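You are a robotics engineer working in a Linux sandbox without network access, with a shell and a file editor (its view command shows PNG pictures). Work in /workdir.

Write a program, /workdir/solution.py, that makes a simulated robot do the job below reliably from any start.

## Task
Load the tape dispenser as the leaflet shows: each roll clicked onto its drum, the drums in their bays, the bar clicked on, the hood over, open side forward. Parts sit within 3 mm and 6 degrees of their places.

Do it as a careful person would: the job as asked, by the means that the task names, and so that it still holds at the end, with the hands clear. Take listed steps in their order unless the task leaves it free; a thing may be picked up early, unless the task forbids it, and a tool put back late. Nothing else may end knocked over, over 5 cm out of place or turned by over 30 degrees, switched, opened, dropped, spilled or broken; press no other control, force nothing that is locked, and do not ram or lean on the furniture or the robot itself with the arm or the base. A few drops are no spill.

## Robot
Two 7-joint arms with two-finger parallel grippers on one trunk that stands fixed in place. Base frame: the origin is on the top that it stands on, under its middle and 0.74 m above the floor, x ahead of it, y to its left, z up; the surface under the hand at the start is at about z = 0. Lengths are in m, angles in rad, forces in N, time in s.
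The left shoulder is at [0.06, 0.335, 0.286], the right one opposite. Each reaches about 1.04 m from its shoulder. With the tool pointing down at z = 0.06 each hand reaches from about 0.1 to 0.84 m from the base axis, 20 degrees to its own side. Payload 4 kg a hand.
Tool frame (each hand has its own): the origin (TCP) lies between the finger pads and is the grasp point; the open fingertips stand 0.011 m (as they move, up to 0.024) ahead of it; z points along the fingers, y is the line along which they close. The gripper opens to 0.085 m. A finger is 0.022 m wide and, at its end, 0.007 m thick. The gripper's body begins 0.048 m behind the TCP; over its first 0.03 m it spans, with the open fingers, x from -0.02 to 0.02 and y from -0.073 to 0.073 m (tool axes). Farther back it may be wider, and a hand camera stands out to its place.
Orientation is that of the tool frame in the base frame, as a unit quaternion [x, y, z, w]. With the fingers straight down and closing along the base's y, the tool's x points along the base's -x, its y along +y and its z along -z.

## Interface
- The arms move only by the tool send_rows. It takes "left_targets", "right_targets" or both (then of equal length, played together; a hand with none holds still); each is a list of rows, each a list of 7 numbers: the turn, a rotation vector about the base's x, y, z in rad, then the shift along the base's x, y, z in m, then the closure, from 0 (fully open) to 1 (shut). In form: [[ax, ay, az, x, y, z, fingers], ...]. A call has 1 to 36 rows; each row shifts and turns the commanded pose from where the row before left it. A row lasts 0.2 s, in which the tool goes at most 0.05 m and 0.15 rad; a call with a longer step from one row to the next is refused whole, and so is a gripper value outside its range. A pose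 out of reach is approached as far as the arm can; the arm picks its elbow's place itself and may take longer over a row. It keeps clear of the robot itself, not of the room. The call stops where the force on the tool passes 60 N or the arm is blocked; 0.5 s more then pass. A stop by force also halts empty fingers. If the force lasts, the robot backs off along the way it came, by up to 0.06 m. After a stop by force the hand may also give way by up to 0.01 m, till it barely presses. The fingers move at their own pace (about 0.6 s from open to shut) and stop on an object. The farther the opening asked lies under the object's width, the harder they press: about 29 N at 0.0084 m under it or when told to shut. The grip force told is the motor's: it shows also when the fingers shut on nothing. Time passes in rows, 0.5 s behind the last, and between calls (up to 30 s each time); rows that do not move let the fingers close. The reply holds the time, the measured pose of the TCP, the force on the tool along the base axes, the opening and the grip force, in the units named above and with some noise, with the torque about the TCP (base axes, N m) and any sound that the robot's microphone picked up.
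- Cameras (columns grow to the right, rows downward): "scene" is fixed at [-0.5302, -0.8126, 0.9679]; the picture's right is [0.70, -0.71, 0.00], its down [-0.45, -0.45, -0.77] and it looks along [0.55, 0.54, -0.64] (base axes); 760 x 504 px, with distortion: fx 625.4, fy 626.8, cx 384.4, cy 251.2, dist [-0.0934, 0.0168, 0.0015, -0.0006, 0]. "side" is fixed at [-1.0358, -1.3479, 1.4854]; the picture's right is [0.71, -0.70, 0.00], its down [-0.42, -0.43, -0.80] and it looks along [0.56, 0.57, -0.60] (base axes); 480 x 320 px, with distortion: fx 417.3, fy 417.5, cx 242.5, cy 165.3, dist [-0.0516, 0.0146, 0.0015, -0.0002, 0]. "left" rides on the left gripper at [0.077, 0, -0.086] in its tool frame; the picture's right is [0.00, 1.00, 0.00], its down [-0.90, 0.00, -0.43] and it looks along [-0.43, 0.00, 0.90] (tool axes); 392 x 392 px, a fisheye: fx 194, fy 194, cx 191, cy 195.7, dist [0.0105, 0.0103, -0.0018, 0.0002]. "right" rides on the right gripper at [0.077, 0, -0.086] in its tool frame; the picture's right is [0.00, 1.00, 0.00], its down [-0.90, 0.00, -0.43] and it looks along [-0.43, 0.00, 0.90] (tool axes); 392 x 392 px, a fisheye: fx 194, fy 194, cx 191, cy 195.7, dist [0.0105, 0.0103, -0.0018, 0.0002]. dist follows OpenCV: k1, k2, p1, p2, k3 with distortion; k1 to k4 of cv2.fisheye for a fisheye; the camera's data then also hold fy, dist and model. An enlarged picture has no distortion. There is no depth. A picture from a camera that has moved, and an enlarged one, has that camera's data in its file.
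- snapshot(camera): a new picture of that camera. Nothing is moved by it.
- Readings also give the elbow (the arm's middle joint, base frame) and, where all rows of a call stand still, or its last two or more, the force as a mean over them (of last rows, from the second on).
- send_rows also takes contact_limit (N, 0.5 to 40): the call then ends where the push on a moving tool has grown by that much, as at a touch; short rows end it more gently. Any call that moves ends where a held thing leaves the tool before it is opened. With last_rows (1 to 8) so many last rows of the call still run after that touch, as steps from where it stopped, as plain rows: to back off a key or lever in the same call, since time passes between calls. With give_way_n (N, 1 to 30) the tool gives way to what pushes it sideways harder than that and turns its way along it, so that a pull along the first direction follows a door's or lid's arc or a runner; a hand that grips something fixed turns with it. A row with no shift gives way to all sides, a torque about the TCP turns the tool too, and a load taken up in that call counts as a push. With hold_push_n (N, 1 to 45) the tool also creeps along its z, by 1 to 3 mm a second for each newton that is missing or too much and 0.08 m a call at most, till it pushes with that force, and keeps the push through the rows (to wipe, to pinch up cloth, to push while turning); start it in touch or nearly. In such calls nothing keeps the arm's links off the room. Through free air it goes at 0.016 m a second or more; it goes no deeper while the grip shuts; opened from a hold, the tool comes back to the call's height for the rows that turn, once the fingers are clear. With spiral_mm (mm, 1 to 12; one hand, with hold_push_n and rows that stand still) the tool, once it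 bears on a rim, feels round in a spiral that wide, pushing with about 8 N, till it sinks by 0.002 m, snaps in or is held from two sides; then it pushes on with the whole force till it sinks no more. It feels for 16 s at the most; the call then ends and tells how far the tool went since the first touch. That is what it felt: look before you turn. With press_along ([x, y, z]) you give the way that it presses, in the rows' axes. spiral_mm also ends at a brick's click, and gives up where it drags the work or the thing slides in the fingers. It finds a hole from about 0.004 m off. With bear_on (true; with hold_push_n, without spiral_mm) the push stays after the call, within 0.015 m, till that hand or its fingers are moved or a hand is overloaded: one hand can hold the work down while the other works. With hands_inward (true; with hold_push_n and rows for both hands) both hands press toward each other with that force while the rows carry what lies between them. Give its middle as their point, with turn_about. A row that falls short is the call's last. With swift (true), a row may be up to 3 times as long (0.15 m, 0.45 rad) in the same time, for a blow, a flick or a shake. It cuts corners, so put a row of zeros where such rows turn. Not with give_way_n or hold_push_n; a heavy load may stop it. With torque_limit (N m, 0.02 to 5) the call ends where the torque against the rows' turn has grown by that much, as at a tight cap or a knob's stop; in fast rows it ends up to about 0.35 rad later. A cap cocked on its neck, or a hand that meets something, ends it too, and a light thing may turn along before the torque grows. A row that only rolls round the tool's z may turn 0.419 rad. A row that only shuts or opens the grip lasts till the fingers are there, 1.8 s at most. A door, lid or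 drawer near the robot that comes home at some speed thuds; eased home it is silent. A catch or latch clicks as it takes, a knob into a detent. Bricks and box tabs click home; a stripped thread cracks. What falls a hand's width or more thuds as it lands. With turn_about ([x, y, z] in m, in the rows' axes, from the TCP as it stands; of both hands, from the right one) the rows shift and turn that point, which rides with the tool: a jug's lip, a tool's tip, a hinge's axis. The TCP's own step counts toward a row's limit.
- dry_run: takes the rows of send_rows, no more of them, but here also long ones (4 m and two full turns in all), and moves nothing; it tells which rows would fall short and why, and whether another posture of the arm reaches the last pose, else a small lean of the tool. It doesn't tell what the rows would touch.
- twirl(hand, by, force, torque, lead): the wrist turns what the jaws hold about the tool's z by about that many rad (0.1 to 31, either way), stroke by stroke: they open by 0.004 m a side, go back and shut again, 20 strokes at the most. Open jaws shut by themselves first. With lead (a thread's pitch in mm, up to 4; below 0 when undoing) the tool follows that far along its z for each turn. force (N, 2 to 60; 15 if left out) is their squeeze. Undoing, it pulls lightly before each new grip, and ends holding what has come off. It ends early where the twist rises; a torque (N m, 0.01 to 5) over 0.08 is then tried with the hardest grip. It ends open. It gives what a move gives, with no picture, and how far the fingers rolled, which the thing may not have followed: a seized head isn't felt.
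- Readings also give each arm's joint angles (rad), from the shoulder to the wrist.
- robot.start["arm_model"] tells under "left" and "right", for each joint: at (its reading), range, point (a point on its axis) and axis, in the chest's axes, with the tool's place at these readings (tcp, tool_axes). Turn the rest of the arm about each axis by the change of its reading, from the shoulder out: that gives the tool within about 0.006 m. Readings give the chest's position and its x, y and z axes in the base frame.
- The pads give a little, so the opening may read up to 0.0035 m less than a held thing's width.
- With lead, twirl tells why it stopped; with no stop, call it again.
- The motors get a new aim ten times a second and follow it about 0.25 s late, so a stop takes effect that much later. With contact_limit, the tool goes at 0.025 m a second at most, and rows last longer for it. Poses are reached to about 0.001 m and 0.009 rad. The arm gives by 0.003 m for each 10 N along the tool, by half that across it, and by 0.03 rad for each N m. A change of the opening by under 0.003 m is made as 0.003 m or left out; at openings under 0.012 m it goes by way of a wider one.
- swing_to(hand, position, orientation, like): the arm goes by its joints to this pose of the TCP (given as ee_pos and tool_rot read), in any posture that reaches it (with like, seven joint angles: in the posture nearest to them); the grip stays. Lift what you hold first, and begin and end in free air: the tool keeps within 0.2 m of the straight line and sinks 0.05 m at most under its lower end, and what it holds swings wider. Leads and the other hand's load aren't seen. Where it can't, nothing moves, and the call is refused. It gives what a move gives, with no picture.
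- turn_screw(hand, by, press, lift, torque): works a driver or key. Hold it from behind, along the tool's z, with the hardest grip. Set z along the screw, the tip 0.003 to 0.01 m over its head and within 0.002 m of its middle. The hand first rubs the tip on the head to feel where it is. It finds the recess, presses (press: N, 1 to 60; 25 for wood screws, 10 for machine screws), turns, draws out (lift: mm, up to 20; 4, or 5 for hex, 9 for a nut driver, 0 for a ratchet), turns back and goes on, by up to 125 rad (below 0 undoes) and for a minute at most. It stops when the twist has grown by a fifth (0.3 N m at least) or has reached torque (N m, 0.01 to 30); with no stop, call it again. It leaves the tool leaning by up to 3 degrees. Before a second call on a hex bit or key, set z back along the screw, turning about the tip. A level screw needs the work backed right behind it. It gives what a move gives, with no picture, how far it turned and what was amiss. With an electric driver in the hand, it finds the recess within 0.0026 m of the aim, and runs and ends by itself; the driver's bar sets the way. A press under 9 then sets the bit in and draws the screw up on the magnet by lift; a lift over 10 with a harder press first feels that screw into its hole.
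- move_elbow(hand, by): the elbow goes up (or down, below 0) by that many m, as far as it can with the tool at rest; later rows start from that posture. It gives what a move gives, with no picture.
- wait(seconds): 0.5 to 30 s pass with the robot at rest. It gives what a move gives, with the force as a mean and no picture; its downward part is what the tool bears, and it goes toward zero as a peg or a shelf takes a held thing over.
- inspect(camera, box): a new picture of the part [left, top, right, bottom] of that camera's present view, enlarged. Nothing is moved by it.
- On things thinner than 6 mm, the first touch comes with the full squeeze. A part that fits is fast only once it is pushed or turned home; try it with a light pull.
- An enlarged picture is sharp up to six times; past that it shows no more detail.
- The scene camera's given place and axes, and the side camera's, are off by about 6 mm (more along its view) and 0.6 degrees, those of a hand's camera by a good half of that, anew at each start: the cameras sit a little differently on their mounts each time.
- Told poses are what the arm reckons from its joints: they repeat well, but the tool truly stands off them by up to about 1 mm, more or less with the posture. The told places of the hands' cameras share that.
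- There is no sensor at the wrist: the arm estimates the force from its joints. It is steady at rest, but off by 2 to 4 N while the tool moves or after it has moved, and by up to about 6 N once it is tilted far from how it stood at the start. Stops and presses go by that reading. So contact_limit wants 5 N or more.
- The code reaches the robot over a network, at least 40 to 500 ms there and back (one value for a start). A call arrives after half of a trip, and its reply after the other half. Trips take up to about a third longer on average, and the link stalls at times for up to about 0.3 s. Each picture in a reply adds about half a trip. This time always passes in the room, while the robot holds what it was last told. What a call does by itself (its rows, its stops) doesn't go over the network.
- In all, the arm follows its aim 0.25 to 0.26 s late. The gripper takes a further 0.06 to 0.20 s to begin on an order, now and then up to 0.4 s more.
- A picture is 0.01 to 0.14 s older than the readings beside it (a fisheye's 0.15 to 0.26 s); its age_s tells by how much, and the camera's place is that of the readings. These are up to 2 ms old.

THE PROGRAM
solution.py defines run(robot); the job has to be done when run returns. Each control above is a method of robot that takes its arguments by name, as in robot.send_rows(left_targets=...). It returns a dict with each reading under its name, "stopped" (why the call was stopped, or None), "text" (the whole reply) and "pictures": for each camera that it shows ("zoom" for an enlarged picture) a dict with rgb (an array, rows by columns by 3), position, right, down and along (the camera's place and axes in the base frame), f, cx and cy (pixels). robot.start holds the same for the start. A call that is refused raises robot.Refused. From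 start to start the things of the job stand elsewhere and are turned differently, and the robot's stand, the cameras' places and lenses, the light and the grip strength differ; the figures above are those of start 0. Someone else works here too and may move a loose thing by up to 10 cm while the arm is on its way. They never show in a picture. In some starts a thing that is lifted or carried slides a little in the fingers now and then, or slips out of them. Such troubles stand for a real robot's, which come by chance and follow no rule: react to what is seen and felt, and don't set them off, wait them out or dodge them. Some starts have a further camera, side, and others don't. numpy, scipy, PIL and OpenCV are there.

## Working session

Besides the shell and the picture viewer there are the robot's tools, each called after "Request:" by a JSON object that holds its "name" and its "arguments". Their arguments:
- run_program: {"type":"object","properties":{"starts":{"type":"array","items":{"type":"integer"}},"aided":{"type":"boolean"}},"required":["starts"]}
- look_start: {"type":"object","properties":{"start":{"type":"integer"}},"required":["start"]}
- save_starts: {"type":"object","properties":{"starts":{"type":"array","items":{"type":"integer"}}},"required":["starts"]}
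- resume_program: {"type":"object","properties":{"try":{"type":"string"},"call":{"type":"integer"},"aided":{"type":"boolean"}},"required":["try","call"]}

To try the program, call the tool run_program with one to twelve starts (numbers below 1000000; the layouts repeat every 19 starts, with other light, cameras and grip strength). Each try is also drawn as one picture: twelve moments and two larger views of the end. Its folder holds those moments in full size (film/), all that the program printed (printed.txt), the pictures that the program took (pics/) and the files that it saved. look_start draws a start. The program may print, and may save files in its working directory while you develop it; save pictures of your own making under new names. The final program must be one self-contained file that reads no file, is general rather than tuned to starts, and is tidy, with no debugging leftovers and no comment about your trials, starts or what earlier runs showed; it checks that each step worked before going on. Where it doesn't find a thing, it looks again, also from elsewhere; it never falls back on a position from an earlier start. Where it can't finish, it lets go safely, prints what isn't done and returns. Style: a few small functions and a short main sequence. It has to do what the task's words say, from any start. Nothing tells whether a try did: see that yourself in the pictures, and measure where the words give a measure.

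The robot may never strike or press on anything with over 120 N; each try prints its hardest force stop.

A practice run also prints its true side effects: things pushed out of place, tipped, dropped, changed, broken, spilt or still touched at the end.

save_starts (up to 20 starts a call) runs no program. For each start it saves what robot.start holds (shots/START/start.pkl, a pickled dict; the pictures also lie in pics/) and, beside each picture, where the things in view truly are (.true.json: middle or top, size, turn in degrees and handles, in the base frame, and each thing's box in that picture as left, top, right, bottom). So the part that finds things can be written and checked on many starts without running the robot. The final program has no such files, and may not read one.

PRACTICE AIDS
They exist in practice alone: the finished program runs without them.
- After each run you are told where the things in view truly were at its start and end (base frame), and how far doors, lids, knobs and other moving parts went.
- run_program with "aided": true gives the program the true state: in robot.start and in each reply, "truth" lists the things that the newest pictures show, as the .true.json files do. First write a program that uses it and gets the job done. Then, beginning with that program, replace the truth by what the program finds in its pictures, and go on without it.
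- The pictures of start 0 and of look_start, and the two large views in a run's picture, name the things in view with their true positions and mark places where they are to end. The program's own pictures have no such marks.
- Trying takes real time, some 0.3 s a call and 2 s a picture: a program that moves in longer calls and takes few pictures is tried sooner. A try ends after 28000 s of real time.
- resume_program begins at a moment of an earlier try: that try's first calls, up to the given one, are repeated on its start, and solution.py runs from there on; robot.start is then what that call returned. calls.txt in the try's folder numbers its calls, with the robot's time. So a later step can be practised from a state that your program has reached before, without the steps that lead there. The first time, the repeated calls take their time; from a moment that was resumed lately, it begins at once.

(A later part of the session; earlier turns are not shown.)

```bash
cd /workdir; cat src/h_job.py
```

```text
# ---------------------------------------------------------------- picking and placing

LIFT = 0.13
REGRASP_COST = 5.0
PICK_WAYS = (0.05 * Z, LIFT * Z)
NUDGES = np.array([(0, 0, 0), (1, 0, 0), (-1, 0, 0), (0, 1, 0), (0, -1, 0), (2, 0.7, 0), (-2, -0.7, 0),
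                   (-0.7, 2, 0), (0.7, -2, 0)]) * MM


def grasp_costs(hand, thing):
    """For each grasp, the cost of taking the thing from where it lies, and the posture over it."""
    tools = thing.pose @ np.array([grasp.tool for grasp in thing.grasps])
    usable = (tools[:, 2, 2] < -0.3) & (np.abs(tools[:, 2, 1]) < 0.2)
    cost, joints = np.full(len(tools), np.inf), np.zeros((len(tools), 7))
    room = Room(hand, [thing], other_arm=False)
    for opening in {grasp.opening for grasp in thing.grasps}:
        some = usable & [grasp.opening == opening for grasp in thing.grasps]
        if some.any():
            cost[some], joints[some] = room.rate(tools[some], hand_balls(opening), PICK_WAYS)
    return cost + [grasp.cost for grasp in thing.grasps], joints


def off_diagonal(drum, tools):
    """0 where the fingers close midway between a drum's spokes, 1 where they close along a spoke."""
    closing = tools[..., :3, 1] @ drum.pose[:3, :3]
    return (closing[..., 0] ** 2 - closing[..., 1] ** 2) ** 2


def goal_costs(hand, thing, grasps, goal):
    """Costs and postures, by grasp and by pose of the goal, of bringing the thing there."""
    tools = (goal.base.pose @ np.array(goal.poses))[None] @ np.array([grasp.tool for grasp in grasps])[:, None]
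    cost, joints = np.full(tools.shape[:2], np.inf), np.zeros((*tools.shape[:2], 7))
    room, ways = Room(hand, [thing], other_arm=False), (goal.stages[0] / 2 * Z, goal.stages[0] * Z)
    least = -4 * MM if len(grasps) == 1 else -1 * MM
    for opening in {grasp.opening for grasp in grasps}:
        some = (tools[..., 2, 2] < -0.3) & np.array([[grasp.opening == opening] for grasp in grasps])
        if some.any():
            cost[some], joints[some] = room.rate(tools[some], hand_balls(opening - 4 * MM), ways, least)
    return cost + 5 * thing.soft * off_diagonal(goal.base, tools), joints


def direct_costs(bench, thing, goal):
    return {hand: goal_costs(hand, thing, thing.grasps, goal)[0].min(1) for hand in bench.hands}


def detour_cost(hand, direct):
    """The cost of going on to the goal with a new grasp, of the other hand or of the same."""
    return min(REGRASP_COST + direct[hand.other].min(), 2 * REGRASP_COST + direct[hand].min())


def onward_costs(bench, thing, goal):
    """By hand and grasp, the cost of going on to the goal, if there is one."""
    if goal is None:
        return dict.fromkeys(bench.hands, 0)
    direct = direct_costs(bench, thing, goal)
    return {hand: np.minimum(direct[hand], detour_cost(hand, direct)) for hand in bench.hands}


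def best_pick(bench, thing, onward):
    """The cheapest way to take the thing: its cost, the hand, the grasp and the posture over it."""
    choices = []
    for hand in bench.hands:
        cost, joints = grasp_costs(hand, thing)
        cost += onward[hand]
        choices.append((cost.min(), hand, thing.grasps[cost.argmin()], joints[cost.argmin()]))
    return min(choices, key=lambda choice: choice[0])


def cost_if(bench, moved, pose, thing, goal):
    """What it would cost to take a thing to its goal, if it or another lay somewhere else."""
    real, moved.pose = moved.pose, pose
    cost = best_pick(bench, thing, onward_costs(bench, thing, goal))[0]
    moved.pose = real
    return cost


def close_in(bench, hand, thing, grasp, way, distances):
    """Comes to a grasp from one side, looking at the thing at each distance, and shuts the fingers."""
    for distance in distances:
        expected = thing.pose
        hand.reach(frame(distance * way) @ thing.pose @ grasp.tool, speed=0.015)
        if not locate(bench, hand, thing, KNOWN * (2, 2, 2, 2, 2, 3), LOOSE, TUMBLED) or apart(expected, thing.pose)[0] > 0.015:
            thing.sure = False
            raise Trouble(f"the {thing.name} isn't where it was")
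    hand.reach(frame(0.016 * way) @ thing.pose @ grasp.tool)
    hand.reach(thing.pose @ grasp.tool, speed=0.004, contact_limit=7)
    hand.take_hold(thing, grasp)


def pick(bench, thing, goal):
    """Takes a thing up; or, if it is hemmed in, the part that is in the way."""
    cost, hand, grasp, joints = best_pick(bench, thing, onward_costs(bench, thing, goal))
    if cost == np.inf:
        for other in bench.things.values():
            if goal and other.grasps and other.sure and other not in (thing, goal.base):
                if cost_if(bench, other, None, thing, goal) < np.inf:
                    return pick(bench, other, None)
        thing.sure = False
        raise Trouble(f"no way to carry the {thing.name} to its place")
    hand.set_opening(grasp.opening)
    travel(hand, joints)
    close_in(bench, hand, thing, grasp, Z, (LIFT, 0.04))
    bench.sounds = ""
    hand.reach(raised(hand.pose, 0.02), speed=0.005)
    hand.reach(raised(hand.pose, LIFT - 0.02), speed=0.015)


def meeting_poses(giver):
    """Tool poses in which a hand holds its load out to the other."""
    toward = np.sign(giver.other.chain.points[0, 1])
    poses = []
    for x, y, z in itertools.product((0.27, 0.38, 0.5), (-0.16, 0, 0.16), (0.24, 0.36)):
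        for bearing, slope in itertools.product((40, 80), (0, 45, 80)):
            pointing = carry(spin(toward * bearing * DEG) @ spin(slope * DEG, Y), X)
            poses += [axes_frame(unit(np.cross(Z, pointing)), pointing, (x, y, z)) @ roll for roll in QUARTERS]
    return np.array(poses)


def receiving_costs(taker, thing, pose, giver_balls):
    """For each grasp, the cost of taking the thing from the other hand, and the posture before it."""
    room = Room(taker, [thing], other_arm=False, extra=giver_balls)
    tools = pose @ np.array([grasp.tool for grasp in thing.grasps])
    cost, joints = np.full(len(tools), np.inf), np.zeros((len(tools), 7))
    for opening in {grasp.opening for grasp in thing.grasps}:
        some = np.array([grasp.opening == opening and grasp.square for grasp in thing.grasps])
        if some.any():
            cost[some], joints[some] = room.rate(tools[some], hand_balls(opening), (-0.045 * Z, -0.09 * Z),
                                                 least=8 * MM, in_tool=True, upright=0.1)
    return cost + [grasp.cost for grasp in thing.grasps], joints


def meeting_posture(giver, onward):
    """The posture in which a hand's load is best taken over by the other hand."""
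    tools, plans = meeting_poses(giver), []
    room = Room(giver, other_arm=False)
    cost, joints = room.rate(tools, giver.carried(), (-0.07 * Z,), least=0.03, in_tool=True, upright=0.1)
    for k in np.argsort(cost + RANDOM.uniform(0, 0.7, len(cost))):
        if cost[k] == np.inf or len(plans) > 24 and min(plan[0] for plan in plans) < np.inf:
            break
        posture = giver.chain.solve(tools[k:k + 1], joints[k])[0]
        body = giver.chain.balls(posture, hand_balls(giver.opening))[0]
        taking = receiving_costs(giver.other, giver.load, tools[k] @ giver.grip, body)[0]
        plans.append((cost[k] + (taking + onward).min(), posture[0]))
    total, posture = min(plans, key=lambda plan: plan[0], default=(np.inf, None))
    if total == np.inf:
        raise Trouble(f"no way to pass the {giver.load.name} from hand to hand")
    return posture


def hand_over(bench, giver, goal):
    thing, taker = giver.load, giver.other
    onward = onward_costs(bench, thing, goal)[taker]
    posture = meeting_posture(giver, onward)
    travel(giver, posture)
    locate_load(bench, giver)
    cost, joints = receiving_costs(taker, thing, thing.pose, giver.body())
    k = np.argmin(cost + onward)
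    grasp, meeting = thing.grasps[k], giver.pose
    try:
        if cost[k] + onward[k] == np.inf:
            raise Trouble(f"the {thing.name} is held out badly")
        taker.set_opening(grasp.opening)
        if not follow(taker, joints[k]):
            travel(taker, joints[k])
            if not follow(giver, posture):
                raise Trouble("the hands can't meet")
        close_in(bench, taker, thing, grasp, -(thing.pose @ grasp.tool)[:3, 2], (0.09, 0.035))
    except Trouble:
        giver.shunned.append(meeting)
        if np.linalg.norm(taker.pose[:3, 3] - thing.centre) < 0.1:
            taker.move(taker.pose @ frame(-0.07 * Z), speed=0.012)
        raise
    giver.let_go(giver.width + 0.02)
    giver.reach(giver.pose @ frame(-0.07 * Z), speed=0.012)


def held_grasp(hand):
    tool = inverse(hand.grip)
    nearest = min(hand.load.grasps, key=lambda g: abs(g.width - hand.width) + np.linalg.norm((g.tool - tool)[:3, 3]))
    return nearest._replace(tool=tool)


def sink(hand, target, slack):
    """Goes down till something is touched; tells whether the tool came within slack of the target."""
    for limit in (6, 8):
        hand.move(raised(target, -1 * MM), speed=0.0025, contact_limit=limit)
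        hand.check_load()
        if hand.pose[2, 3] - target[2, 3] < slack:
            return True
    return False


def take_aim(bench, hand, goal, place, first):
    """Looks at the load and at its base, and lines them up; gives the tool's pose for the place."""
    if not locate_load(bench, hand) and first:
        raise Trouble(f"the {hand.load.name} can't be made out in the hand")
    if not locate_base(bench, hand, goal.base) and first:
        goal.base.sure = False
        raise Trouble(f"the {goal.base.name} isn't where it was")
    target = goal.base.pose @ place @ inverse(hand.grip)
    for _ in range(3):
        off = carry(target @ hand.grip, hand.load.probes) - carry(hand.load.pose, hand.load.probes)
        if np.abs(off[:, :2]).max() > 0.45 * MM:
            hand.move(raised(target, -off[:, 2].mean()), speed=0.005)
    return target


def lower(bench, hand, goal, place):
    """Lowers the load stage by stage. Where it catches on an edge, it is tried a little to the side."""
    stages, nudges = [*goal.stages[1:], 0], list(NUDGES)
    hand.reach(raised(goal.base.pose @ place @ inverse(hand.grip), goal.stages[0]))
    while stages:
        target = take_aim(bench, hand, goal, frame(nudges[0]) @ place, len(stages) == len(goal.stages))
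        height = hand.pose[2, 3]
        if sink(hand, raised(target, stages[0]), goal.slack):
            stages.pop(0)
            continue
        hand.move(raised(hand.pose, min(height - hand.pose[2, 3], 0.014)), speed=0.005)
        nudges.pop(0)
        if not nudges:
            hand.shunned.append(hand.pose)
            raise Trouble(f"the {hand.load.name} catches on something")


def back_off(hand, grasp):
    hand.let_go(grasp.opening - 4 * MM)
    hand.reach(raised(hand.pose, 0.03), speed=0.006)
    hand.reach(raised(hand.pose, 0.065))


def put(bench, hand, goal):
    """Sets the load in its place, lets go, and looks where it has come to lie."""
    thing, grasp = hand.load, held_grasp(hand)
    cost, joints = goal_costs(hand, thing, [grasp], goal)
    k = np.argmin(cost[0])
    travel(hand, joints[0, k])
    lower(bench, hand, goal, goal.poses[k])
    thing.sure = False
    back_off(hand, grasp)
    thing.pose = raised(goal.base.pose @ goal.poses[k], (MM - thing.middle[2] / 2) * thing.soft)
    thing.sure = locate(bench, hand, thing, KNOWN * (1, 1, 2, 4, 4, 4), LOOSE, TUMBLED, TUMBLED)


def free_places(bench, thing):
    """Some poses on the table, in the leaflet's frame, and how much room the thing has in each."""
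    spots = lattice(np.arange(-0.5, 0.51, 0.04), np.arange(-0.5, -0.17, 0.04), 0)
    rest = thing.rests[0][0] @ max(thing.twins, key=lambda twin: (thing.pose @ twin)[2, 2])
    places = np.array([frame(spot) @ turn @ rest for spot in spots for turn in yaws(45)])
    taken = [carry(t.pose, t.shape.skin) for t in bench.things.values() if t.pose is not None and t is not thing]
    taken += [hand.chain.column[:, :3] for hand in bench.hands] + [MAST[:1, :3]]
    outlines = carry(bench.things["leaflet"].pose @ places, thing.probes[::3])
    room = cKDTree(np.vstack(taken)[:, :2]).query(outlines[..., :2], distance_upper_bound=0.1)[0].min(1).clip(0, 0.1)
    best = np.argsort(-room * RANDOM.uniform(0.3, 1, len(room)))[:300]
    return places[best], room[best]


def set_down(bench, hand, goal=None):
    """Lays the load on a free part of the table, from where it can be taken on to the goal.

    Tells whether there is such a place.
    """
    thing, grasp, leaflet = hand.load, held_grasp(hand), bench.things["leaflet"]
    places, room = free_places(bench, thing)
    cost, joints = (values[0] for values in goal_costs(hand, thing, [grasp], Goal(leaflet, places, (LIFT,), 0)))
    cost += 8 * np.exp(-room / 0.03) + 3 * apart(leaflet.pose @ places, thing.pose)[0]
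    tried = [k for k in np.argsort(cost + RANDOM.uniform(0, 2, len(cost)))[:16] if cost[k] < np.inf]
    if not tried:
        return False
    k = min(tried, key=lambda k: cost[k] + 2 * (cost_if(bench, thing, leaflet.pose @ places[k], thing, goal)))
    travel(hand, joints[k])
    locate_load(bench, hand)
    target = leaflet.pose @ places[k] @ inverse(hand.grip)
    hand.reach(raised(target, 0.06))
    sink(hand, raised(target, -4 * MM), 7 * MM)
    back_off(hand, grasp)
    thing.sure = locate(bench, hand, thing, LYING, TUMBLED)
    return True


def rise(bench):
    """Takes both hands up out of the things."""
    for hand in bench.hands:
        lowest = carry(hand.pose, hand.carried()[:, :3])[:, 2].min()
        if lowest < bench.floor:
            hand.move(raised(hand.pose, bench.floor + 0.01 - lowest), speed=0.012)


def offsets(thing, goal):
    """How far the thing is from the nearest pose of the goal: sideways, upward, and in angle."""
    places = goal.base.pose @ np.array(goal.poses)
    shift, angle = thing.centre - carry(places, thing.middle), apart(places, thing.pose)[1]
    k = np.argmin(np.linalg.norm(shift, axis=1) + 0.03 * angle)
    if len(goal.poses) > 8:
        angle[k] = np.arccos(np.clip(places[k, :3, 2] @ thing.pose[:3, 2], -1, 1))
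    return np.linalg.norm(shift[k, :2]), shift[k, 2], angle[k]


def is_at(thing, goal, side=3 * MM, height=2.8 * MM, angle=5 * DEG):
    return thing.sure and bool(np.all(np.abs(offsets(thing, goal)) < (side, height, angle)))


def pass_on(bench, hand, goal, stuck):
    """Puts the load in its place, or takes it anew where that is the better way."""
    thing = hand.load
    cost = goal_costs(hand, thing, [held_grasp(hand)], goal)[0].min()
    needs_turning = thing.kind == "drum" or thing.kind == "bar" and hand.grip[2, 2] > -0.3
    if cost < detour_cost(hand, direct_costs(bench, thing, goal)) + 1 and not stuck:
        put(bench, hand, goal)
    elif needs_turning or not set_down(bench, hand, goal):
        hand_over(bench, hand, goal)


def bring(bench, thing, goal, done):
    """Works on a thing till it is in its place, whatever it takes: finding, picking, passing, putting."""
    setbacks = 0
    for _ in range(24):
        holder = next((hand for hand in bench.hands if hand.load), None)
        try:
            if holder and holder.load is not thing:
                set_down(bench, holder)
            elif not goal.base.sure:
                find(bench, goal.base)
                if goal.base.pose[2, 2] < 0.97:
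                    raise Missing(f"the {goal.base.name} has fallen over")
            elif holder:
                pass_on(bench, holder, goal, setbacks % 4 == 3)
            elif not thing.sure:
                find(bench, thing)
            elif not done():
                pick(bench, thing, goal)
            else:
                return
            setbacks += setbacks % 4 == 3
        except Missing:
            raise
        except Trouble as trouble:
            print(f"{trouble}; trying again")
            setbacks += 1
            rise(bench)
    raise Trouble(f"the {thing.name} wouldn't go into its place")


def touch(bench, thing, base, place, presses):
    """Brings fingertips down to a place on a thing that sits on its base, and gives the hand."""
    tools, choices = base.pose @ place @ np.array([grasp.tool for grasp in presses]), []
    for hand in bench.hands:
        room = Room(hand, [thing, base], other_arm=False)
        cost, joints = room.rate(tools, hand_balls(presses[0].opening), PICK_WAYS)
        cost += [grasp.cost for grasp in presses] + 0.3 * thing.soft * off_diagonal(base, tools)
        choices.append((cost.min(), hand, presses[cost.argmin()], joints[cost.argmin()]))
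    cost, hand, grasp, joints = min(choices, key=lambda choice: choice[0])
    if cost == np.inf:
        raise Trouble(f"no way to press on the {thing.name}")
    hand.set_opening(grasp.opening)
    travel(hand, joints)
    hand.reach(raised(hand.pose, -0.05))
    if not locate_base(bench, hand, base):
        base.sure = thing.sure = False
        raise Trouble(f"the {base.name} isn't where it was")
    target = base.pose @ place @ grasp.tool
    hand.reach(raised(target, 0.045))
    sink(hand, raised(target, -2 * MM), 6 * MM)
    return hand


def press(bench, thing, base, place, presses):
    """Presses a thing home on its base; tells whether it clicked."""
    hand = touch(bench, thing, base, place, presses)
    for force in (24, 34, 42):
        if "snap" not in bench.sounds:
            hand.send([np.zeros(6)] * 5, hold_push_n=force, press_along=[0, 0, -1])
    hand.reach(raised(hand.pose, 0.09))
    return "snap" in bench.sounds


def straighten(bench, roll, drum):
    """Pushes down the high side of a roll that has jammed askew on its drum."""
    axis = inverse(drum.pose)[:3, :3] @ roll.pose[:3, 2]
    outward = unit(axis * (-1, -1, 0) * np.sign(axis[2]))
    height = carry(inverse(drum.pose), roll.centre)[2] + roll.middle[2] - 0.03 * np.linalg.norm(axis[:2])
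    place = axes_frame(np.cross(Z, outward), Z, ROLL_INNER * MM * outward + height * Z)
    hand = touch(bench, roll, drum, place, pokes())
    hand.reach(raised(hand.pose, 0.09))
    roll.sure = False
    level = frame((ROLL_SEAT + 1) * MM * Z) @ max(roll.twins, key=lambda twin: twin[2, 2] * axis[2])
    cocked, roll.pose = roll.pose, drum.pose @ level
    if not locate(bench, hand, roll, KNOWN, LOOSE):
        roll.pose = cocked


def insist(bench, step, *arguments):
    """Does a step, and does it again if it goes wrong."""
    for tries_left in range(3, -1, -1):
        try:
            return step(bench, *arguments)
        except Trouble as trouble:
            if not tries_left:
                raise
            print(f"{trouble}; beginning the step anew")
            clear_hands(bench)


def clear_hands(bench):
    rise(bench)
    for hand in bench.hands:
        for _ in range(3):
            try:
                if hand.load:
                    set_down(bench, hand)
            except Trouble as trouble:
                print(trouble)
            rise(bench)


# ---------------------------------------------------------------- the job

def hole_goal(board, x):
    places = [frame((x * MM, 0, HOLE_FLOOR * MM)) @ turn for turn in yaws(15)]
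    return Goal(board, places, (0.11, 0.018), 3 * MM)


def stand_in_board(bench, drum, width):
    """Sees to it that the drum stands in a hole of the board where it can be worked on."""
    board = bench.things["board"]
    for thing in (board, drum):
        if not thing.sure:
            find(bench, thing)
    others = [t.centre for t in bench.things.values() if t.grasps and t is not drum and t.pose is not None
              and not t.soft]
    choices = []
    for x in HOLES_X:
        goal = hole_goal(board, x)
        tools = board.pose @ goal.poses[0] @ np.array([grasp.tool for grasp in rim_presses(width)])
        if min(np.linalg.norm((centre - tools[:, :3, 3].mean(0))[:2]) for centre in others) > 0.075:
            cost = min(Room(hand, [drum], False).rate(tools, hand_balls(0.074), PICK_WAYS)[0].min()
                       for hand in bench.hands)
            choices.append((min(cost, 50) - 4 * is_at(drum, goal, 5 * MM, 6 * MM, 6 * DEG), x))
    if not choices:
        raise Trouble("no hole of the board is free")
    goal = hole_goal(board, min(choices)[1])
    bring(bench, drum, goal, lambda: is_at(drum, goal, 5 * MM, 6 * MM, 6 * DEG))


def load_drum(bench, colour):
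    """Clicks the roll onto its drum, which from then on count as one thing."""
    width = ROLL_WIDTH[colour]
    drum, roll, loaded = map(bench.things.get, (f"{colour} drum", f"{width} mm roll", f"loaded {colour} drum"))
    stand_in_board(bench, drum, width)
    places = [frame((ROLL_SEAT + width / 4) * MM * Z) @ turn @ twin for turn in yaws(15) for twin in roll.twins]
    goal = Goal(drum, places, (0.08 + width * MM, (7 + 0.75 * width) * MM), (0.75 * width - 5) * MM)
    for pokes_left in range(3, -1, -1):
        bring(bench, roll, goal, lambda: is_at(roll, goal, 8 * MM, width * MM, 30 * DEG))
        if is_at(roll, goal, 8 * MM, width * MM, 7 * DEG) or not pokes_left:
            break
        straighten(bench, roll, drum)
    if not press(bench, roll, drum, np.eye(4), rim_presses(width)):
        drum.sure = roll.sure = bench.things["board"].sure = False
        raise Trouble(f"the {roll.name} didn't click")
    loaded.pose, loaded.sure = drum.pose, True
    for part in (drum, roll):
        part.pose, part.sure = None, False


def fill_bay(bench, colour):
    half = (ROLL_SEAT + ROLL_WIDTH[colour] / 2) * MM
    seat = frame((BAY_X[colour] * MM - half, AXLE_Y * MM, AXLE_Z * MM), np.pi / 2 * Y)
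    goal = Goal(bench.things["dispenser"], [seat @ turn for turn in yaws(10)], (0.11, 0.026), 2.5 * MM)
    loaded = bench.things[f"loaded {colour} drum"]
    if loaded.pose is None:
        load_drum(bench, colour)
    bring(bench, loaded, goal, lambda: is_at(loaded, goal))


def fit_bar(bench):
    """Clicks the bar on. Its faces look alike, but it clicks only the right way up."""
    bar, seat = bench.things["bar"], frame((0, POST_Y * MM, (POST_Z + 6) * MM))
    goal = Goal(bench.things["dispenser"], [seat @ turn for turn in QUARTERS[::2]], (0.085, 0.02), 6 * MM)
    bring(bench, bar, goal, lambda: is_at(bar, goal, height=6 * MM))
    if not press(bench, bar, goal.base, raised(seat, 6 * MM), bar_presses()):
        bar.pose, bar.sure = bar.pose @ bar.twins[1], False
        raise Trouble("the bar didn't click, and is to be turned over")
    goal.base.shape.join(bar.shape, seat)
    bar.pose, bar.sure = None, False


def fit_hood(bench):
    hood, seat = bench.things["hood"], frame((0, AXLE_Y * MM, PLATE_Z * MM))
    goal = Goal(bench.things["dispenser"], [seat], (0.12, 0.078, 0.014), 2.5 * MM)
    bring(bench, hood, goal, lambda: is_at(hood, goal))


def run(robot):
    bench = Bench(robot)
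    steps = {"finding the dispenser": (get_bearings,), "finding the parts": (survey,),
             **{f"the {colour} drum with its roll": (fill_bay, colour) for colour in ROLL_WIDTH},
             "the bar": (fit_bar,), "the hood": (fit_hood,)}
    for name in list(steps):
        try:
            insist(bench, *steps[name])
        except Trouble as trouble:
            print(f"Giving up: {trouble}. Not done: {', '.join(steps)}.")
            break
        del steps[name]
    clear_hands(bench)
```

```bash
cd /workdir; ls runs/028_start20 runs/028_start20/* | head -80; cut -c1-220 runs/028_start20/log.txt | head -100
```

```text
runs/028_start20/calls.txt
runs/028_start20/f001.jpg
runs/028_start20/f002.jpg
runs/028_start20/f003.jpg
runs/028_start20/f004.jpg
runs/028_start20/f005.jpg
runs/028_start20/f006.jpg
runs/028_start20/f007.jpg
runs/028_start20/f008.jpg
runs/028_start20/f009.jpg
runs/028_start20/f010.jpg
runs/028_start20/f011.jpg
runs/028_start20/f012.jpg
runs/028_start20/f013.jpg
runs/028_start20/f014.jpg
runs/028_start20/f015.jpg
runs/028_start20/f016.jpg
runs/028_start20/f017.jpg
runs/028_start20/f018.jpg
runs/028_start20/f019.jpg
runs/028_start20/f020.jpg
runs/028_start20/f021.jpg
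runs/028_start20/f022.jpg
runs/028_start20/f023.jpg
runs/028_start20/f024.jpg
runs/028_start20/f025.jpg
runs/028_start20/f026.jpg
runs/028_start20/f027.jpg
runs/028_start20/f028.jpg
runs/028_start20/f029.jpg
runs/028_start20/f030.jpg
runs/028_start20/f031.jpg
runs/028_start20/f032.jpg
runs/028_start20/f033.jpg
runs/028_start20/f034.jpg
runs/028_start20/f035.jpg
runs/028_start20/f036.jpg
runs/028_start20/f037.jpg
runs/028_start20/f038.jpg
runs/028_start20/f039.jpg
runs/028_start20/f040.jpg
runs/028_start20/f041.jpg
runs/028_start20/f042.jpg
runs/028_start20/f043.jpg
runs/028_start20/f044.jpg
runs/028_start20/f045.jpg
runs/028_start20/f046.jpg
runs/028_start20/f047.jpg
runs/028_start20/f048.jpg
runs/028_start20/f049.jpg
runs/028_start20/f050.jpg
runs/028_start20/f051.jpg
runs/028_start20/f052.jpg
runs/028_start20/f053.jpg
runs/028_start20/f054.jpg
runs/028_start20/f055.jpg
runs/028_start20/f056.jpg
runs/028_start20/f057.jpg
runs/028_start20/f058.jpg
runs/028_start20/f059.jpg
runs/028_start20/f060.jpg
runs/028_start20/f061.jpg
runs/028_start20/f062.jpg
runs/028_start20/f063.jpg
runs/028_start20/film.png
runs/028_start20/fits.pkl
runs/028_start20/log.txt
runs/028_start20/printed.txt
runs/028_start20/solution.py
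runs/028_start20/state.pkl

runs/028_start20:
calls.txt
f001.jpg
f002.jpg
f003.jpg
f004.jpg
f005.jpg
f006.jpg
f007.jpg
  786.2   offsets blue drum 1.5 1.0 0.6
  786.2   offsets blue drum 100.9 0.6 0.6
  786.2   offsets blue drum 202.9 0.3 0.6
  786.2   offsets blue drum 100.9 0.6 0.6
  786.2 pick blue drum
  791.2 travel left [ 0.65  0.26  0.    1.87 -0.    1.01  0.93] [0.36 0.1  0.21] 0deg
  793.4   fit#1 blue drum l1 share 0.91 d [-0.78 -0.2   0.85] 1.7deg err [-0.78 -0.21  4.98] tilt 0.2/0 yaw 42.9/-93.0 0.1s
  795.6   fit#2 blue drum l1 share 0.89 d [ 0.52 -0.12 -0.2 ] 0.1deg err [-0.26 -0.33  4.78] tilt 0.3/0 yaw 43.0/-93.0 0.1s
  798.4   hold off [-0.23 -0.13 -0.12] [ 0.61  0.5  -0.04  2.06  0.04  0.59  0.92]
  799.6   width left 28.3/0.0 -> 10.1/33.7
  803.5 put blue drum left
  803.5 travel left [ 0.39  0.2  -0.    2.04 -0.    0.91  0.93] [0.36 0.21 0.19] 1deg
  806.7 locate_load 10.1 33.7
  806.7   fit#3 blue drum l1 share 0.62 d [ 0.33  0.   -0.48] 0.4deg err [-0.45 -1.12  4.41] tilt 0.4/1 yaw 59.6/-76.0 0.1s
  806.7   fit#4 blue drum l1 share 0.62 d [ 0.32  0.02 -0.54] 0.5deg err [-0.46 -1.1   4.35] tilt 0.4/1 yaw 59.6/-76.0 0.1s
  806.7   fit#5 board l1 share 0.81 d [ 0.54  0.03 -0.08] 0.1deg err [-0.69 -1.01  3.43] tilt 0.7/0 yaw 89.2/-91.0 0.1s
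  806.7 sink off [-0.32  0.11 91.99] [-0.16 -0.27  0.42]
  815.3  -> sink True off [-0.32  0.61 -1.51] [0.17 0.35 0.01] F [0.3, -1.5, -2.3]
  815.3 locate_load 10.1 33.6
  815.3   fit#6 blue drum l1 share 0.63 d [-0.11 -0.04  0.11] 0.2deg err [-0.05 -0.39  4.03] tilt 0.9/1 yaw 59.2/-76.0 0.1s
  815.3   fit#7 blue drum l1 share 0.63 d [-0.11 -0.04  0.11] 0.2deg err [-0.05 -0.39  4.03] tilt 0.9/1 yaw 59.2/-76.0 0.1s
  815.3   fit#8 board l1 share 0.60 d [ 0.67 -0.02 -0.06] 0.1deg err [-0.01 -1.02  3.36] tilt 0.7/0 yaw 89.1/-91.0 0.1s
  815.3   fit#9 board l1 share 0.59 d [ 0.83  0.   -0.04] 0.2deg err [ 0.14 -1.    3.38] tilt 0.7/0 yaw 89.0/-91.0 0.0s
  818.6 sink off [-0.27  0.37 15.76] [ 0.05  0.24 -0.02]
  820.6  -> sink True off [-0.37 -0.33  1.06] [-0.21 -0.28  0.05] F [0.3, 0.0, 2.2]
  821.7   width left 10.1/33.5 -> 24.3/0.1
  824.8   fit#10 blue drum l1 share 0.81 d [-0.37 -0.48  0.87] 0.4deg err [-1.06 -0.59  4.23] tilt 0.3/0 yaw 59.0/-77.0 0.1s
  824.8   offsets blue drum 0.6 0.9 0.4
  824.8   offsets 36 mm roll 100.5 -8.1 0.1
  824.8 pick 36 mm roll
  828.1 travel left [ 0.57  0.36 -0.    1.84  0.    0.95  0.75] [0.4  0.11 0.19] 0deg
  830.4   fit#11 36 mm roll l1 share 0.14 d [ 7.36 -4.4   0.41] 0.4deg err [  3.42 -98.46 -18.47] tilt 0.4/20 yaw 104.3/-142.0 0.1s
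  830.4   fit#12 36 mm roll l1 share 0.08 d [ 8.1  -5.08  2.73] 3.4deg err [  4.16 -99.14 -16.14] tilt 3.6/20 yaw 104.5/-142.0 0.1s
  830.4   fit#13 36 mm roll l1 share 0.13 d [12.15 -4.92 -2.3 ] 15.4deg err [  8.22 -98.99 -21.18] tilt 15.6/20 yaw 103.5/-142.0 0.1s
  830.4 PRINT the 36 mm roll isn't where it was; trying again
  830.4 find 36 mm roll
  830.4 study 36 mm roll [0.36 0.1  0.04]
  830.4 judge 
  830.4   fit#14 36 mm roll l1 share 0.09 d [ 8.62 -5.03  4.09] 3.8deg err [  4.68 -99.09 -14.78] tilt 4.0/20 yaw 104.5/-142.0 0.1s
  830.4   fit#15 36 mm roll* l1 share 0.07 d [ 7.49 -4.74 -0.16] 1.2deg err [  3.56 -98.8  -19.04] tilt 1.3/20 yaw 104.6/-142.0 0.1s
  830.4   fit#16 36 mm roll* l1 share 0.16 d [ 7.93 -5.18  5.55] 2.8deg err [  3.99 -99.25 -13.33] tilt 2.9/20 yaw 105.5/-142.0 0.1s
  830.4  -> judge 0.09 -0.07
  830.4 travel left [-0.24  0.27 -0.    2.23 -0.75  1.13  0.15] [0.32 0.2  0.21] 42deg
  835.2 judge 
  835.2   fit#17 36 mm roll l2 share 0.12 d [ 8.89 -1.89 -6.35] 10.7deg err [  4.95 -95.95 -25.23] tilt 10.5/20 yaw 103.3/-142.0 0.2s
  835.2   fit#18 36 mm roll* l2 share 0.10 d [ 3.59 -4.97  1.77] 2.7deg err [ -0.34 -99.03 -17.11] tilt 2.4/20 yaw 105.9/-142.0 0.1s
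  835.2   fit#19 36 mm roll* l2 share 0.09 d [ 8.09 -3.89  0.15] 4.5deg err [  4.15 -97.95 -18.73] tilt 2.7/20 yaw 108.2/-142.0 0.1s
  835.2  -> judge 0.12 0.02
  835.2  -> study False
  835.2 travel left [ 0.09  0.3  -0.    1.73 -0.27  1.39  0.66] [0.38 0.22 0.26] 22deg
  838.9 travel right [1.19 0.1  0.   2.03 0.4  0.79 0.42] [ 0.28 -0.    0.25] 22deg
  843.6 travel right [ 0.23  0.74 -0.    1.35 -0.56  1.55  0.71] [ 0.44 -0.07  0.21] 42deg
  848.1 travel left [1.33 0.63 0.   1.42 0.48 1.66 0.58] [ 0.29 -0.    0.25] 42deg
  856.6   cands [(0.135, 0.36, 0.2), (0.099, 0.07, 0.2), (0.05, 0.47, -0.15), (0.05, 0.29, 0.19)] 1.1s
  856.6 examine 36 mm roll [0.36 0.2  0.06]
  856.6 travel left [0.77 0.12 0.   1.98 0.41 1.16 0.97] [0.35 0.21 0.26] 22deg
  861.0 travel left [-0.12  0.59 -0.    1.52 -0.38  1.67 -0.27] [0.4  0.26 0.24] 42deg
  866.3 travel left [-0.7   0.2  -0.    2.31 -0.9   1.01 -1.92] [0.37 0.32 0.21] 42deg
  873.7   fit#20 36 mm roll l3 share 0.56 d [-0.67 -2.85  2.32] 20.7deg err [-1.3  -1.64  1.02] tilt 19.9/20 yaw 5.8/-142.0 0.2s
  873.7   fit#21 36 mm roll l3 share 0.53 d [-0.53 -0.07 -0.38] 1.2deg err [-0.7 -1.4  1.4] tilt 20.0/20 yaw -74.3/-142.0 0.2s
  873.7   fit#22 36 mm roll l3 share 0.57 d [-0.73 -0.62 -0.32] 0.4deg err [-1.22 -1.57  1.07] tilt 20.0/20 yaw 7.7/-142.0 0.2s
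  873.7   fit#23 36 mm roll l3 share 0.56 d [-0.68 -0.18 -0.11] 3.2deg err [-1.18 -1.58  1.09] tilt 20.0/20 yaw 175.5/-142.0 0.2s
  873.7   fit#24 36 mm roll l3 share 0.55 d [0.33 0.07 0.75] 1.7deg err [-0.14 -1.18  1.85] tilt 20.0/20 yaw 15.1/-142.0 0.2s
  873.7   fit#25 36 mm roll l3 share 0.57 d [-0.47  0.05  0.04] 0.7deg err [ 0.11 -1.08  2.03] tilt 20.0/20 yaw 173.5/-142.0 0.2s
  873.7   fit#26 36 mm roll l3 share 0.55 d [-1.19 -0.73 -0.43] 1.7deg err [-1.1  -1.54  1.14] tilt 20.0/20 yaw 130.2/-142.0 0.2s
  873.7   fit#27 36 mm roll l3 share 0.58 d [-0.5  -0.58 -0.33] 1.6deg err [-1.15 -1.57  1.08] tilt 20.0/20 yaw -86.1/-142.0 0.2s
  873.7   fit#28 36 mm roll l3 share 0.54 d [-0.16 -0.62 -0.11] 0.5deg err [-1.05 -1.52  1.17] tilt 20.0/20 yaw 148.2/-142.0 0.2s
  873.7 study 36 mm roll [0.36 0.2  0.06]
  873.7 judge 
  873.7   fit#29 36 mm roll l3 share 0.52 d [0.32 0.11 0.24] 1.7deg err [-0.83 -1.46  1.32] tilt 20.0/20 yaw -88.0/-142.0 0.2s
  873.7   fit#30 36 mm roll* l3 share 0.50 d [-0.19 -8.12 22.59] 0.8deg err [-1.34 -9.69 23.67] tilt 19.7/20 yaw -86.0/-142.0 0.2s
  873.7   fit#31 36 mm roll* l3 share 0.52 d [-0.22 -4.19 11.22] 2.2deg err [-1.37 -5.76 12.3 ] tilt 19.6/20 yaw -88.4/-142.0 0.2s
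  873.7  -> judge 0.52 0.00
  873.7 travel right [ 0.48  0.76 -0.    1.34 -0.67  1.42  0.53] [0.4  0.06 0.2 ] 42deg
  882.5 judge 
  882.5   fit#32 36 mm roll r4 share 0.52 d [1.81 0.85 1.19] 1.0deg err [ 0.65 -0.72  2.27] tilt 19.8/20 yaw -85.7/-142.0 0.3s
  882.5   fit#33 36 mm roll* r4 share 0.39 d [ 2.72 -6.94 21.32] 2.4deg err [ 1.56 -8.51 22.4 ] tilt 22.1/20 yaw -85.2/-142.0 0.2s
  882.5   fit#34 36 mm roll* r4 share 0.44 d [ 1.83 -3.36 12.33] 3.8deg err [ 0.68 -4.93 13.41] tilt 19.9/20 yaw -82.1/-142.0 0.3s
  882.5  -> judge 0.52 0.08
  882.5  -> study True
  882.5   offsets 36 mm roll 7.3 13.0 19.6
  882.5   offsets 36 mm roll 7.3 13.0 19.6
  882.5 straighten 36 mm roll
  884.9   width right 30.4/0.0 -> 0.0/27.5
  884.9 travel right [ 1.08  0.91  0.    0.7  -0.01  1.53  0.51] [0.36 0.24 0.22] 0deg
  892.2   fit#35 blue drum r1 share 0.65 d [ 1.96  1.94 -1.07] 0.6deg err [0.9  1.36 3.17] tilt 0.4/0 yaw 58.4/-77.0 0.1s
  892.2   fit#36 blue drum r1 share 0.69 d [ 1.96  1.84 -1.47] 0.7deg err [0.9  1.26 2.76] tilt 0.4/0 yaw 58.3/-77.0 0.1s
  893.6 sink off [-0.06 -0.76 45.78] [0.03 0.21 0.17]
  896.7    ! send_rows stopped in row 12 (right hand): the force on the tool changed by as much as was asked; the  
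  898.3    ! send_rows stopped in row 5 (right hand): the force on the tool changed by as much as was asked; the   
  898.3  -> sink False off [ 0.34  0.74 23.78] [ 0.11  0.13 -0.32] F [0.0, 1.9, 3.0]
  899.9   fit#37 36 mm roll r1 share 0.19 d [-0.39 -2.93  0.11] 0.1deg err [  0.52   4.33 -20.13] tilt 0.5/18 yaw 58.3/-141.0 0.1s
  899.9   fit#38 36 mm roll r1 share 0.95 d [ 0.05 -7.95 20.53] 17.3deg err [ 0.96 -0.7   0.3 ] tilt 17.5/18 yaw 58.3/-141.0 0.1s
  899.9 find 36 mm roll
  899.9 study 36 mm roll [0.36 0.2  0.06]
  899.9 judge 
  899.9   fit#39 36 mm roll r2 share 0.52 d [ 1.74  3.29 10.  ] 6.6deg err [ 2.71  2.59 10.3 ] tilt 17.9/18 yaw 64.9/-141.0 0.1s
  899.9   fit#40 36 mm roll* r2 share 0.45 d [ 2.99 -5.04 31.66] 0.6deg err [ 3.95 -5.74 31.96] tilt 17.9/18 yaw 58.5/-141.0 0.1s
  899.9   fit#41 36 mm roll* r2 share 0.48 d [ 1.87 -0.06 21.66] 2.9deg err [ 2.84 -0.76 21.95] tilt 18.0/18 yaw 61.0/-141.0 0.1s
  899.9  -> judge 0.52 0.04
```

```bash
cd /workdir; cut -c1-220 runs/028_start20/log.txt | sed -n 100,200p; sed -n 1,140p src/e_things.py
```

```text
  899.9  -> judge 0.52 0.04
  899.9 travel left [ 0.78  0.27  0.    1.82  0.22  1.38 -0.24] [0.31 0.17 0.25] 22deg
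  911.9 judge 
  911.9   fit#42 36 mm roll l3 share 0.46 d [ 5.   -3.01  3.3 ] 0.6deg err [ 5.96 -3.7   3.6 ] tilt 17.3/18 yaw 58.8/-141.0 0.2s
  911.9   fit#43 36 mm roll* l3 share 0.29 d [ 0.37 -8.51  9.34] 10.4deg err [ 1.34 -9.21  9.63] tilt 27.8/18 yaw 54.4/-141.0 0.2s
  911.9   fit#44 36 mm roll* l3 share 0.36 d [ 0.49 -3.72 10.83] 3.6deg err [ 1.46 -4.42 11.12] tilt 17.0/18 yaw 62.0/-141.0 0.2s
  911.9  -> judge 0.46 0.10
  911.9 travel right [1.55 0.56 0.01 1.62 0.92 0.89 2.16] [0.27 0.22 0.23] 42deg
  922.4 judge 
  922.4   fit#45 36 mm roll r4 share 0.51 d [0.11 0.96 0.35] 4.1deg err [1.07 0.26 0.65] tilt 18.1/18 yaw 54.1/-141.0 0.3s
  922.4   fit#46 36 mm roll* r4 share 0.46 d [ 0.88 -6.37 22.86] 2.7deg err [ 1.84 -7.07 23.15] tilt 18.5/18 yaw 55.6/-141.0 0.3s
  922.4   fit#47 36 mm roll* r4 share 0.48 d [ 0.45 -2.54 11.57] 2.5deg err [ 1.42 -3.23 11.86] tilt 18.5/18 yaw 60.4/-141.0 0.3s
  922.4  -> judge 0.51 0.04
  922.4  -> study True
  922.4   offsets 36 mm roll 7.0 12.9 17.8
  922.4   offsets 36 mm roll 7.0 12.9 17.8
  922.4 straighten 36 mm roll
  924.8   width left 17.7/0.0 -> 0.0/27.6
  924.8 travel left [ 0.28  0.12 -0.    2.03  0.    1.    1.21] [0.36 0.24 0.22] 0deg
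  935.4   fit#48 blue drum l1 share 0.89 d [-1.17 -1.79  0.89] 0.7deg err [-0.26 -0.53  3.65] tilt 0.2/0 yaw 58.9/-77.0 0.1s
  936.8 sink off [-0.64 -0.02 47.61] [-0.17 -0.39 -0.08]
  940.2    ! send_rows stopped in row 14 (left hand): the force on the tool changed by as much as was asked; the   
  941.5    ! send_rows stopped in row 3 (left hand): the force on the tool changed by as much as was asked; the c  
  941.5  -> sink False off [ 0.56  0.28 21.51] [-0.1  -0.14 -0.08] F [0.6, -0.2, 2.5]
  943.1   fit#49 36 mm roll l1 share 0.44 d [ 1.38 -0.97 -0.17] 0.1deg err [  0.12   4.5  -19.52] tilt 0.3/18 yaw 58.9/-140.0 0.1s
  943.1   fit#50 36 mm roll l1 share 0.51 d [ 2.02 -2.79  3.02] 5.6deg err [  0.76   2.68 -16.33] tilt 5.4/18 yaw 58.7/-140.0 0.1s
  943.1 find 36 mm roll
  943.1 study 36 mm roll [0.36 0.2  0.04]
  943.1 judge 
  943.1   fit#51 36 mm roll r2 share 0.39 d [ 0.6  -3.05 12.95] 18.3deg err [ 1.36 -0.37 -3.38] tilt 13.0/18 yaw 58.2/-140.0 0.1s
  943.1   fit#52 36 mm roll* r2 share 0.36 d [-2.13 -1.17  7.76] 6.2deg err [-1.37  1.51 -8.57] tilt 6.0/18 yaw 58.0/-140.0 0.1s
  943.1   fit#53 36 mm roll* r2 share 0.36 d [ 2.93 -1.17 11.02] 17.3deg err [ 3.69  1.51 -5.31] tilt 12.3/18 yaw 57.7/-140.0 0.1s
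  943.1  -> judge 0.39 0.03
  943.1 travel left [-0.52  0.34 -0.    2.1  -0.57  1.28  0.26] [0.32 0.29 0.21] 42deg
  948.7 judge 
  948.7   fit#54 36 mm roll l3 share 0.60 d [ 0.38 -5.75 15.82] 23.2deg err [ 1.15 -3.07 -0.51] tilt 17.5/18 yaw 60.6/-140.0 0.2s
  948.7   fit#55 36 mm roll* l3 share 0.29 d [-0.62 -1.31  8.51] 4.6deg err [ 0.14  1.37 -7.82] tilt 1.8/18 yaw 56.4/-140.0 0.2s
  948.7   fit#56 36 mm roll* l3 share 0.28 d [-0.32  0.99  8.57] 9.8deg err [ 0.45  3.67 -7.76] tilt 5.9/18 yaw 62.4/-140.0 0.2s
  948.7  -> judge 0.60 0.31
  948.7  -> study True
  948.7   offsets 36 mm roll 8.9 10.8 17.4
  948.7 pick 36 mm roll
  951.6   width right 0.0/27.2 -> 16.7/0.1
  951.6 travel right [ 1.03  0.79 -0.    0.98  0.03  1.26  1.08] [0.4  0.21 0.21] 6deg
  959.0   fit#57 36 mm roll r1 share 0.98 d [-0.86  3.4   0.48] 0.2deg err [ 0.29  0.33 -0.03] tilt 17.6/18 yaw 60.6/-140.0 0.1s
  961.1   fit#58 36 mm roll r1 share 0.95 d [ 0.11 -0.07  0.37] 0.1deg err [0.4  0.26 0.34] tilt 17.6/18 yaw 60.7/-140.0 0.1s
  964.0   hold off [ 0.    0.56 -0.03] [ 1.02  0.92 -0.03  1.16  0.07  0.96  1.04]
  968.0   width right 9.1/3.5 -> 14.1/0.3
  970.7   width right 9.7/3.6 -> 14.1/0.5
  976.2 put 36 mm roll right
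  976.2 travel right [ 1.2   0.78 -0.    1.12  0.23  1.09  2.08] [0.35 0.24 0.18] 15deg
  981.6 locate_load 9.1 2.3
  981.6   fit#59 36 mm roll r1 share 0.73 d [-0.45  3.25 -1.33] 4.4deg err [ 1.18  1.53 -0.14] tilt 4.5/5 yaw 134.2/-70.0 0.1s
  981.6   fit#60 blue drum r1 share 0.82 d [-0.65  2.72 -2.09] 2.3deg err [-0.91  0.19  1.57] tilt 0.2/0 yaw 56.6/-78.0 0.1s
  984.1 sink off [-0.11  0.1  82.52] [-0.04 -0.1   0.24]
  991.5  -> sink True off [ 0.49  0.1  -2.68] [-0.17 -0.09 -0.37] F [-0.7, -0.6, 1.2]
  991.5 locate_load 9.1 2.5
  991.5   fit#61 36 mm roll r1 share 0.83 d [-0.05  0.07 -0.08] 0.3deg err [ 1.35  2.22 -0.06] tilt 0.5/1 yaw 131.3/-73.0 0.1s
  994.5 sink off [ 0.46  0.54 31.46] [-0.16 -0.11  0.19]
  997.3    ! send_rows stopped in row 11 (right hand): the force on the tool changed by as much as was asked; the  
  997.3  -> sink True off [ 0.26  1.34 13.56] [-0.09  0.12  0.33] F [1.0, -0.6, 1.0]
  998.6   width right 10.4/6.2 -> 13.1/0.1
 1001.7   fit#62 36 mm roll r1 share 0.95 d [ 1.19 -1.57 -1.39] 1.1deg err [0.31 0.63 0.18] tilt 0.4/0 yaw 130.7/-68.0 0.1s
 1001.7   offsets 36 mm roll 2.0 -9.4 0.6
 1001.7   offsets 36 mm roll 2.0 -9.4 0.6
 1001.7 press 36 mm roll
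 1004.1 travel right [ 1.06  0.82  0.    0.95 -0.    1.37  2.29] [0.36 0.21 0.2 ] 0deg
 1007.2   fit#63 blue drum r1 share 0.80 d [ 0.34 -1.85  0.39] 1.1deg err [0.43 0.34 1.96] tilt 0.2/0 yaw 57.7/-77.0 0.1s
 1008.5 sink off [ 0.76  0.04 46.79] [-0.02  0.06  0.01]
 1013.2  -> sink True off [1.26 0.54 0.99] [ 0.1  -0.04  0.13] F [0.0, 0.7, 6.0]
 1014.8    ! send_rows  snap 
 1015.9    ! send_rows stopped in row 3 (right hand): the held thing left the tool; the commanded pose is now the  
 1017.1  -> press click True
 1017.1 END cpu 33.076198645
# ---------------------------------------------------------------- the things and how they are held

Grasp = namedtuple("Grasp", "tool width opening cost square")
# Poses in the frame of a base thing, the heights over them at which the aim is checked,
# and how far over them a thing may come to rest.
Goal = namedtuple("Goal", "base poses stages slack")


def yaws(step):
    return [spin(angle * DEG) for angle in range(0, 360, step)]


def pinches(point, into, closing, width, opening, tilts, copies, cost=0.0):
    """Grasps with the lowest corner of the pads at a point (mm), leaning by these degrees."""
    grasps = []
    for tilt, across in itertools.product(sorted({*tilts, *-np.array(tilts)}), (closing, -closing)):
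        z = carry(spin(tilt * DEG, across), into)
        x = np.cross(across, z)
        lead = PAD_HALF * np.sign(tilt) * (x - np.cross(across, into) * max(0, 1 - abs(tilt) / 45))
        tool = axes_frame(across, z, np.array(point) * MM + lead - tip_reach(width * MM) * z)
        grasps += [Grasp(copy @ tool, width * MM, opening * MM, cost + 0.6 * (tilt / 45) ** 2, tilt == 0)
                   for copy in copies]
    return grasps


def stub_grasps(width):
    half_turn = yaws(15)[:12]
    return (pinches((0, 0, ROLL_SEAT + width + 2), -Z, Y, 10, 28, (0, 15, 30, 45, 58), half_turn)
            + pinches((0, 0, 8), Z, Y, 10, 28, (0, 30), half_turn))


def face_grasps(width):
    copies = [quarter @ spin(turn * DEG) for quarter in QUARTERS for turn in (35, 45, 55)]
    return pinches((30, 0, ROLL_SEAT + width / 2), -X, Z, width, width + 14, (0,), copies)


def wall_grasps(width):
    flip = frame((0, 0, width * MM), np.pi * X)
    return pinches((0, 41.7, max(2, width - 26)), -Z, Y, 8, 17, (0, 15, 30, 45, 58),
                   yaws(15) + [turn @ flip for turn in yaws(15)])


def rim_presses(width):
    return pinches((0, 0, ROLL_SEAT + width), -Z, Y, 74, 74, (0, 15, 30, 45), yaws(15)[:12])


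def pokes():
    """Presses with shut fingers on the origin, their width along x."""
    return pinches((0, 0, 0), -Z, Y, 0, 0, (0, 15, 30, 45), [np.eye(4)], 0.5)


def bar_presses():
    return pinches((0, 0, 0), -Z, X, 4, 4, (0, 15, 30), [np.eye(4)]) + pokes()


def bar_grasps():
    flips = [np.eye(4), spin(np.pi, X)]
    tilts = (0, 15, 30, 45)
    flat = [pinches((x, 0, -3), -Z, Y, 16, 29, tilts, flips, abs(x) / 20) for x in (0, -25, 25, -45, 45)]
    on_edge = [pinches((x, 5, 0), Y, Z, 12, 29, tilts, flips, 1) for x in (-50, 50)]
    return sum(flat + on_edge, [])


class Thing:
    """A thing's model, the ways it can lie (tilt, turn and period in degrees), and where it is.

    Its mark is a shape that tells its front from its back; pinched is its shape in a hard grip.
    Its twins are the turns after which it looks the same.
    """

    def __init__(self, name, shape, rests, grasps=(), mark=None, soft=False, pinched=None):
        self.name, self.kind, self.shape, self.grasps = name, name.split()[-1], shape, list(grasps)
        self.mark, self.soft, self.pinched = mark, soft, pinched
        self.rests = []
        for tilt, turn, period in rests:
            pose = spin(tilt * DEG, X) @ spin(turn * DEG)
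            self.rests.append((raised(pose, -carry(pose, shape.skin)[:, 2].min()), period * DEG))
        self.middle = (shape.skin.min(0) + shape.skin.max(0)) / 2
        self.probes = shape.skin[thinned(shape.skin, np.ptp(shape.skin, axis=0).max() / 8)]
        self.twins = [np.eye(4)]
        if self.kind in ("roll", "bar"):
            self.twins.append(frame(2 * self.middle * Z, np.pi * X))
        self.pose, self.sure, self.clarity = None, False, 1.0

    @property
    def centre(self):
        return carry(self.pose, self.middle)


def make_things():
    dispenser = dispenser_shape()
    knob = pinches((0, 0, 118), -Z, Y, 19, 36, (0, 15, 30, 45), yaws(15)[:12])
    things = [Thing("leaflet", leaflet_shape(), [(0, 0, 360)]),
              Thing("carton", carton_shape(), [(0, 0, 180)]),
              Thing("dispenser", dispenser, [(0, 0, 360)], mark=dispenser),
              Thing("board", board_shape(), [(0, 0, 180)]),
              Thing("hood", hood_shape(), [(0, 0, 180)], knob, mark=skirt_shape()),
              Thing("bar", bar_shape(), [(0, 0, 180), (90, 0, 180)], bar_grasps())]
    for colour, width in ROLL_WIDTH.items():
        fallen = [(tilt, 45, 360) for tilt in (19, 98, 148)]
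        wheel = [(tilt, turn, 360) for tilt in (19, 90, 162) for turn in (0, 45)]
        things += [Thing(f"{colour} drum", drum_shape(colour), [(0, 0, 90), (180, 0, 90), *fallen],
                         stub_grasps(width)),
                   Thing(f"{width} mm roll", roll_shape(width), [(0, 0, 1), (90, 0, 180)], wall_grasps(width),
                         soft=True),
                   Thing(f"loaded {colour} drum", loaded_shape(colour), [(0, 0, 90), (180, 0, 90), *wheel],
                         stub_grasps(width) + face_grasps(width), pinched=loaded_shape(colour, 0.1))]
    return {thing.name: thing for thing in things}
```

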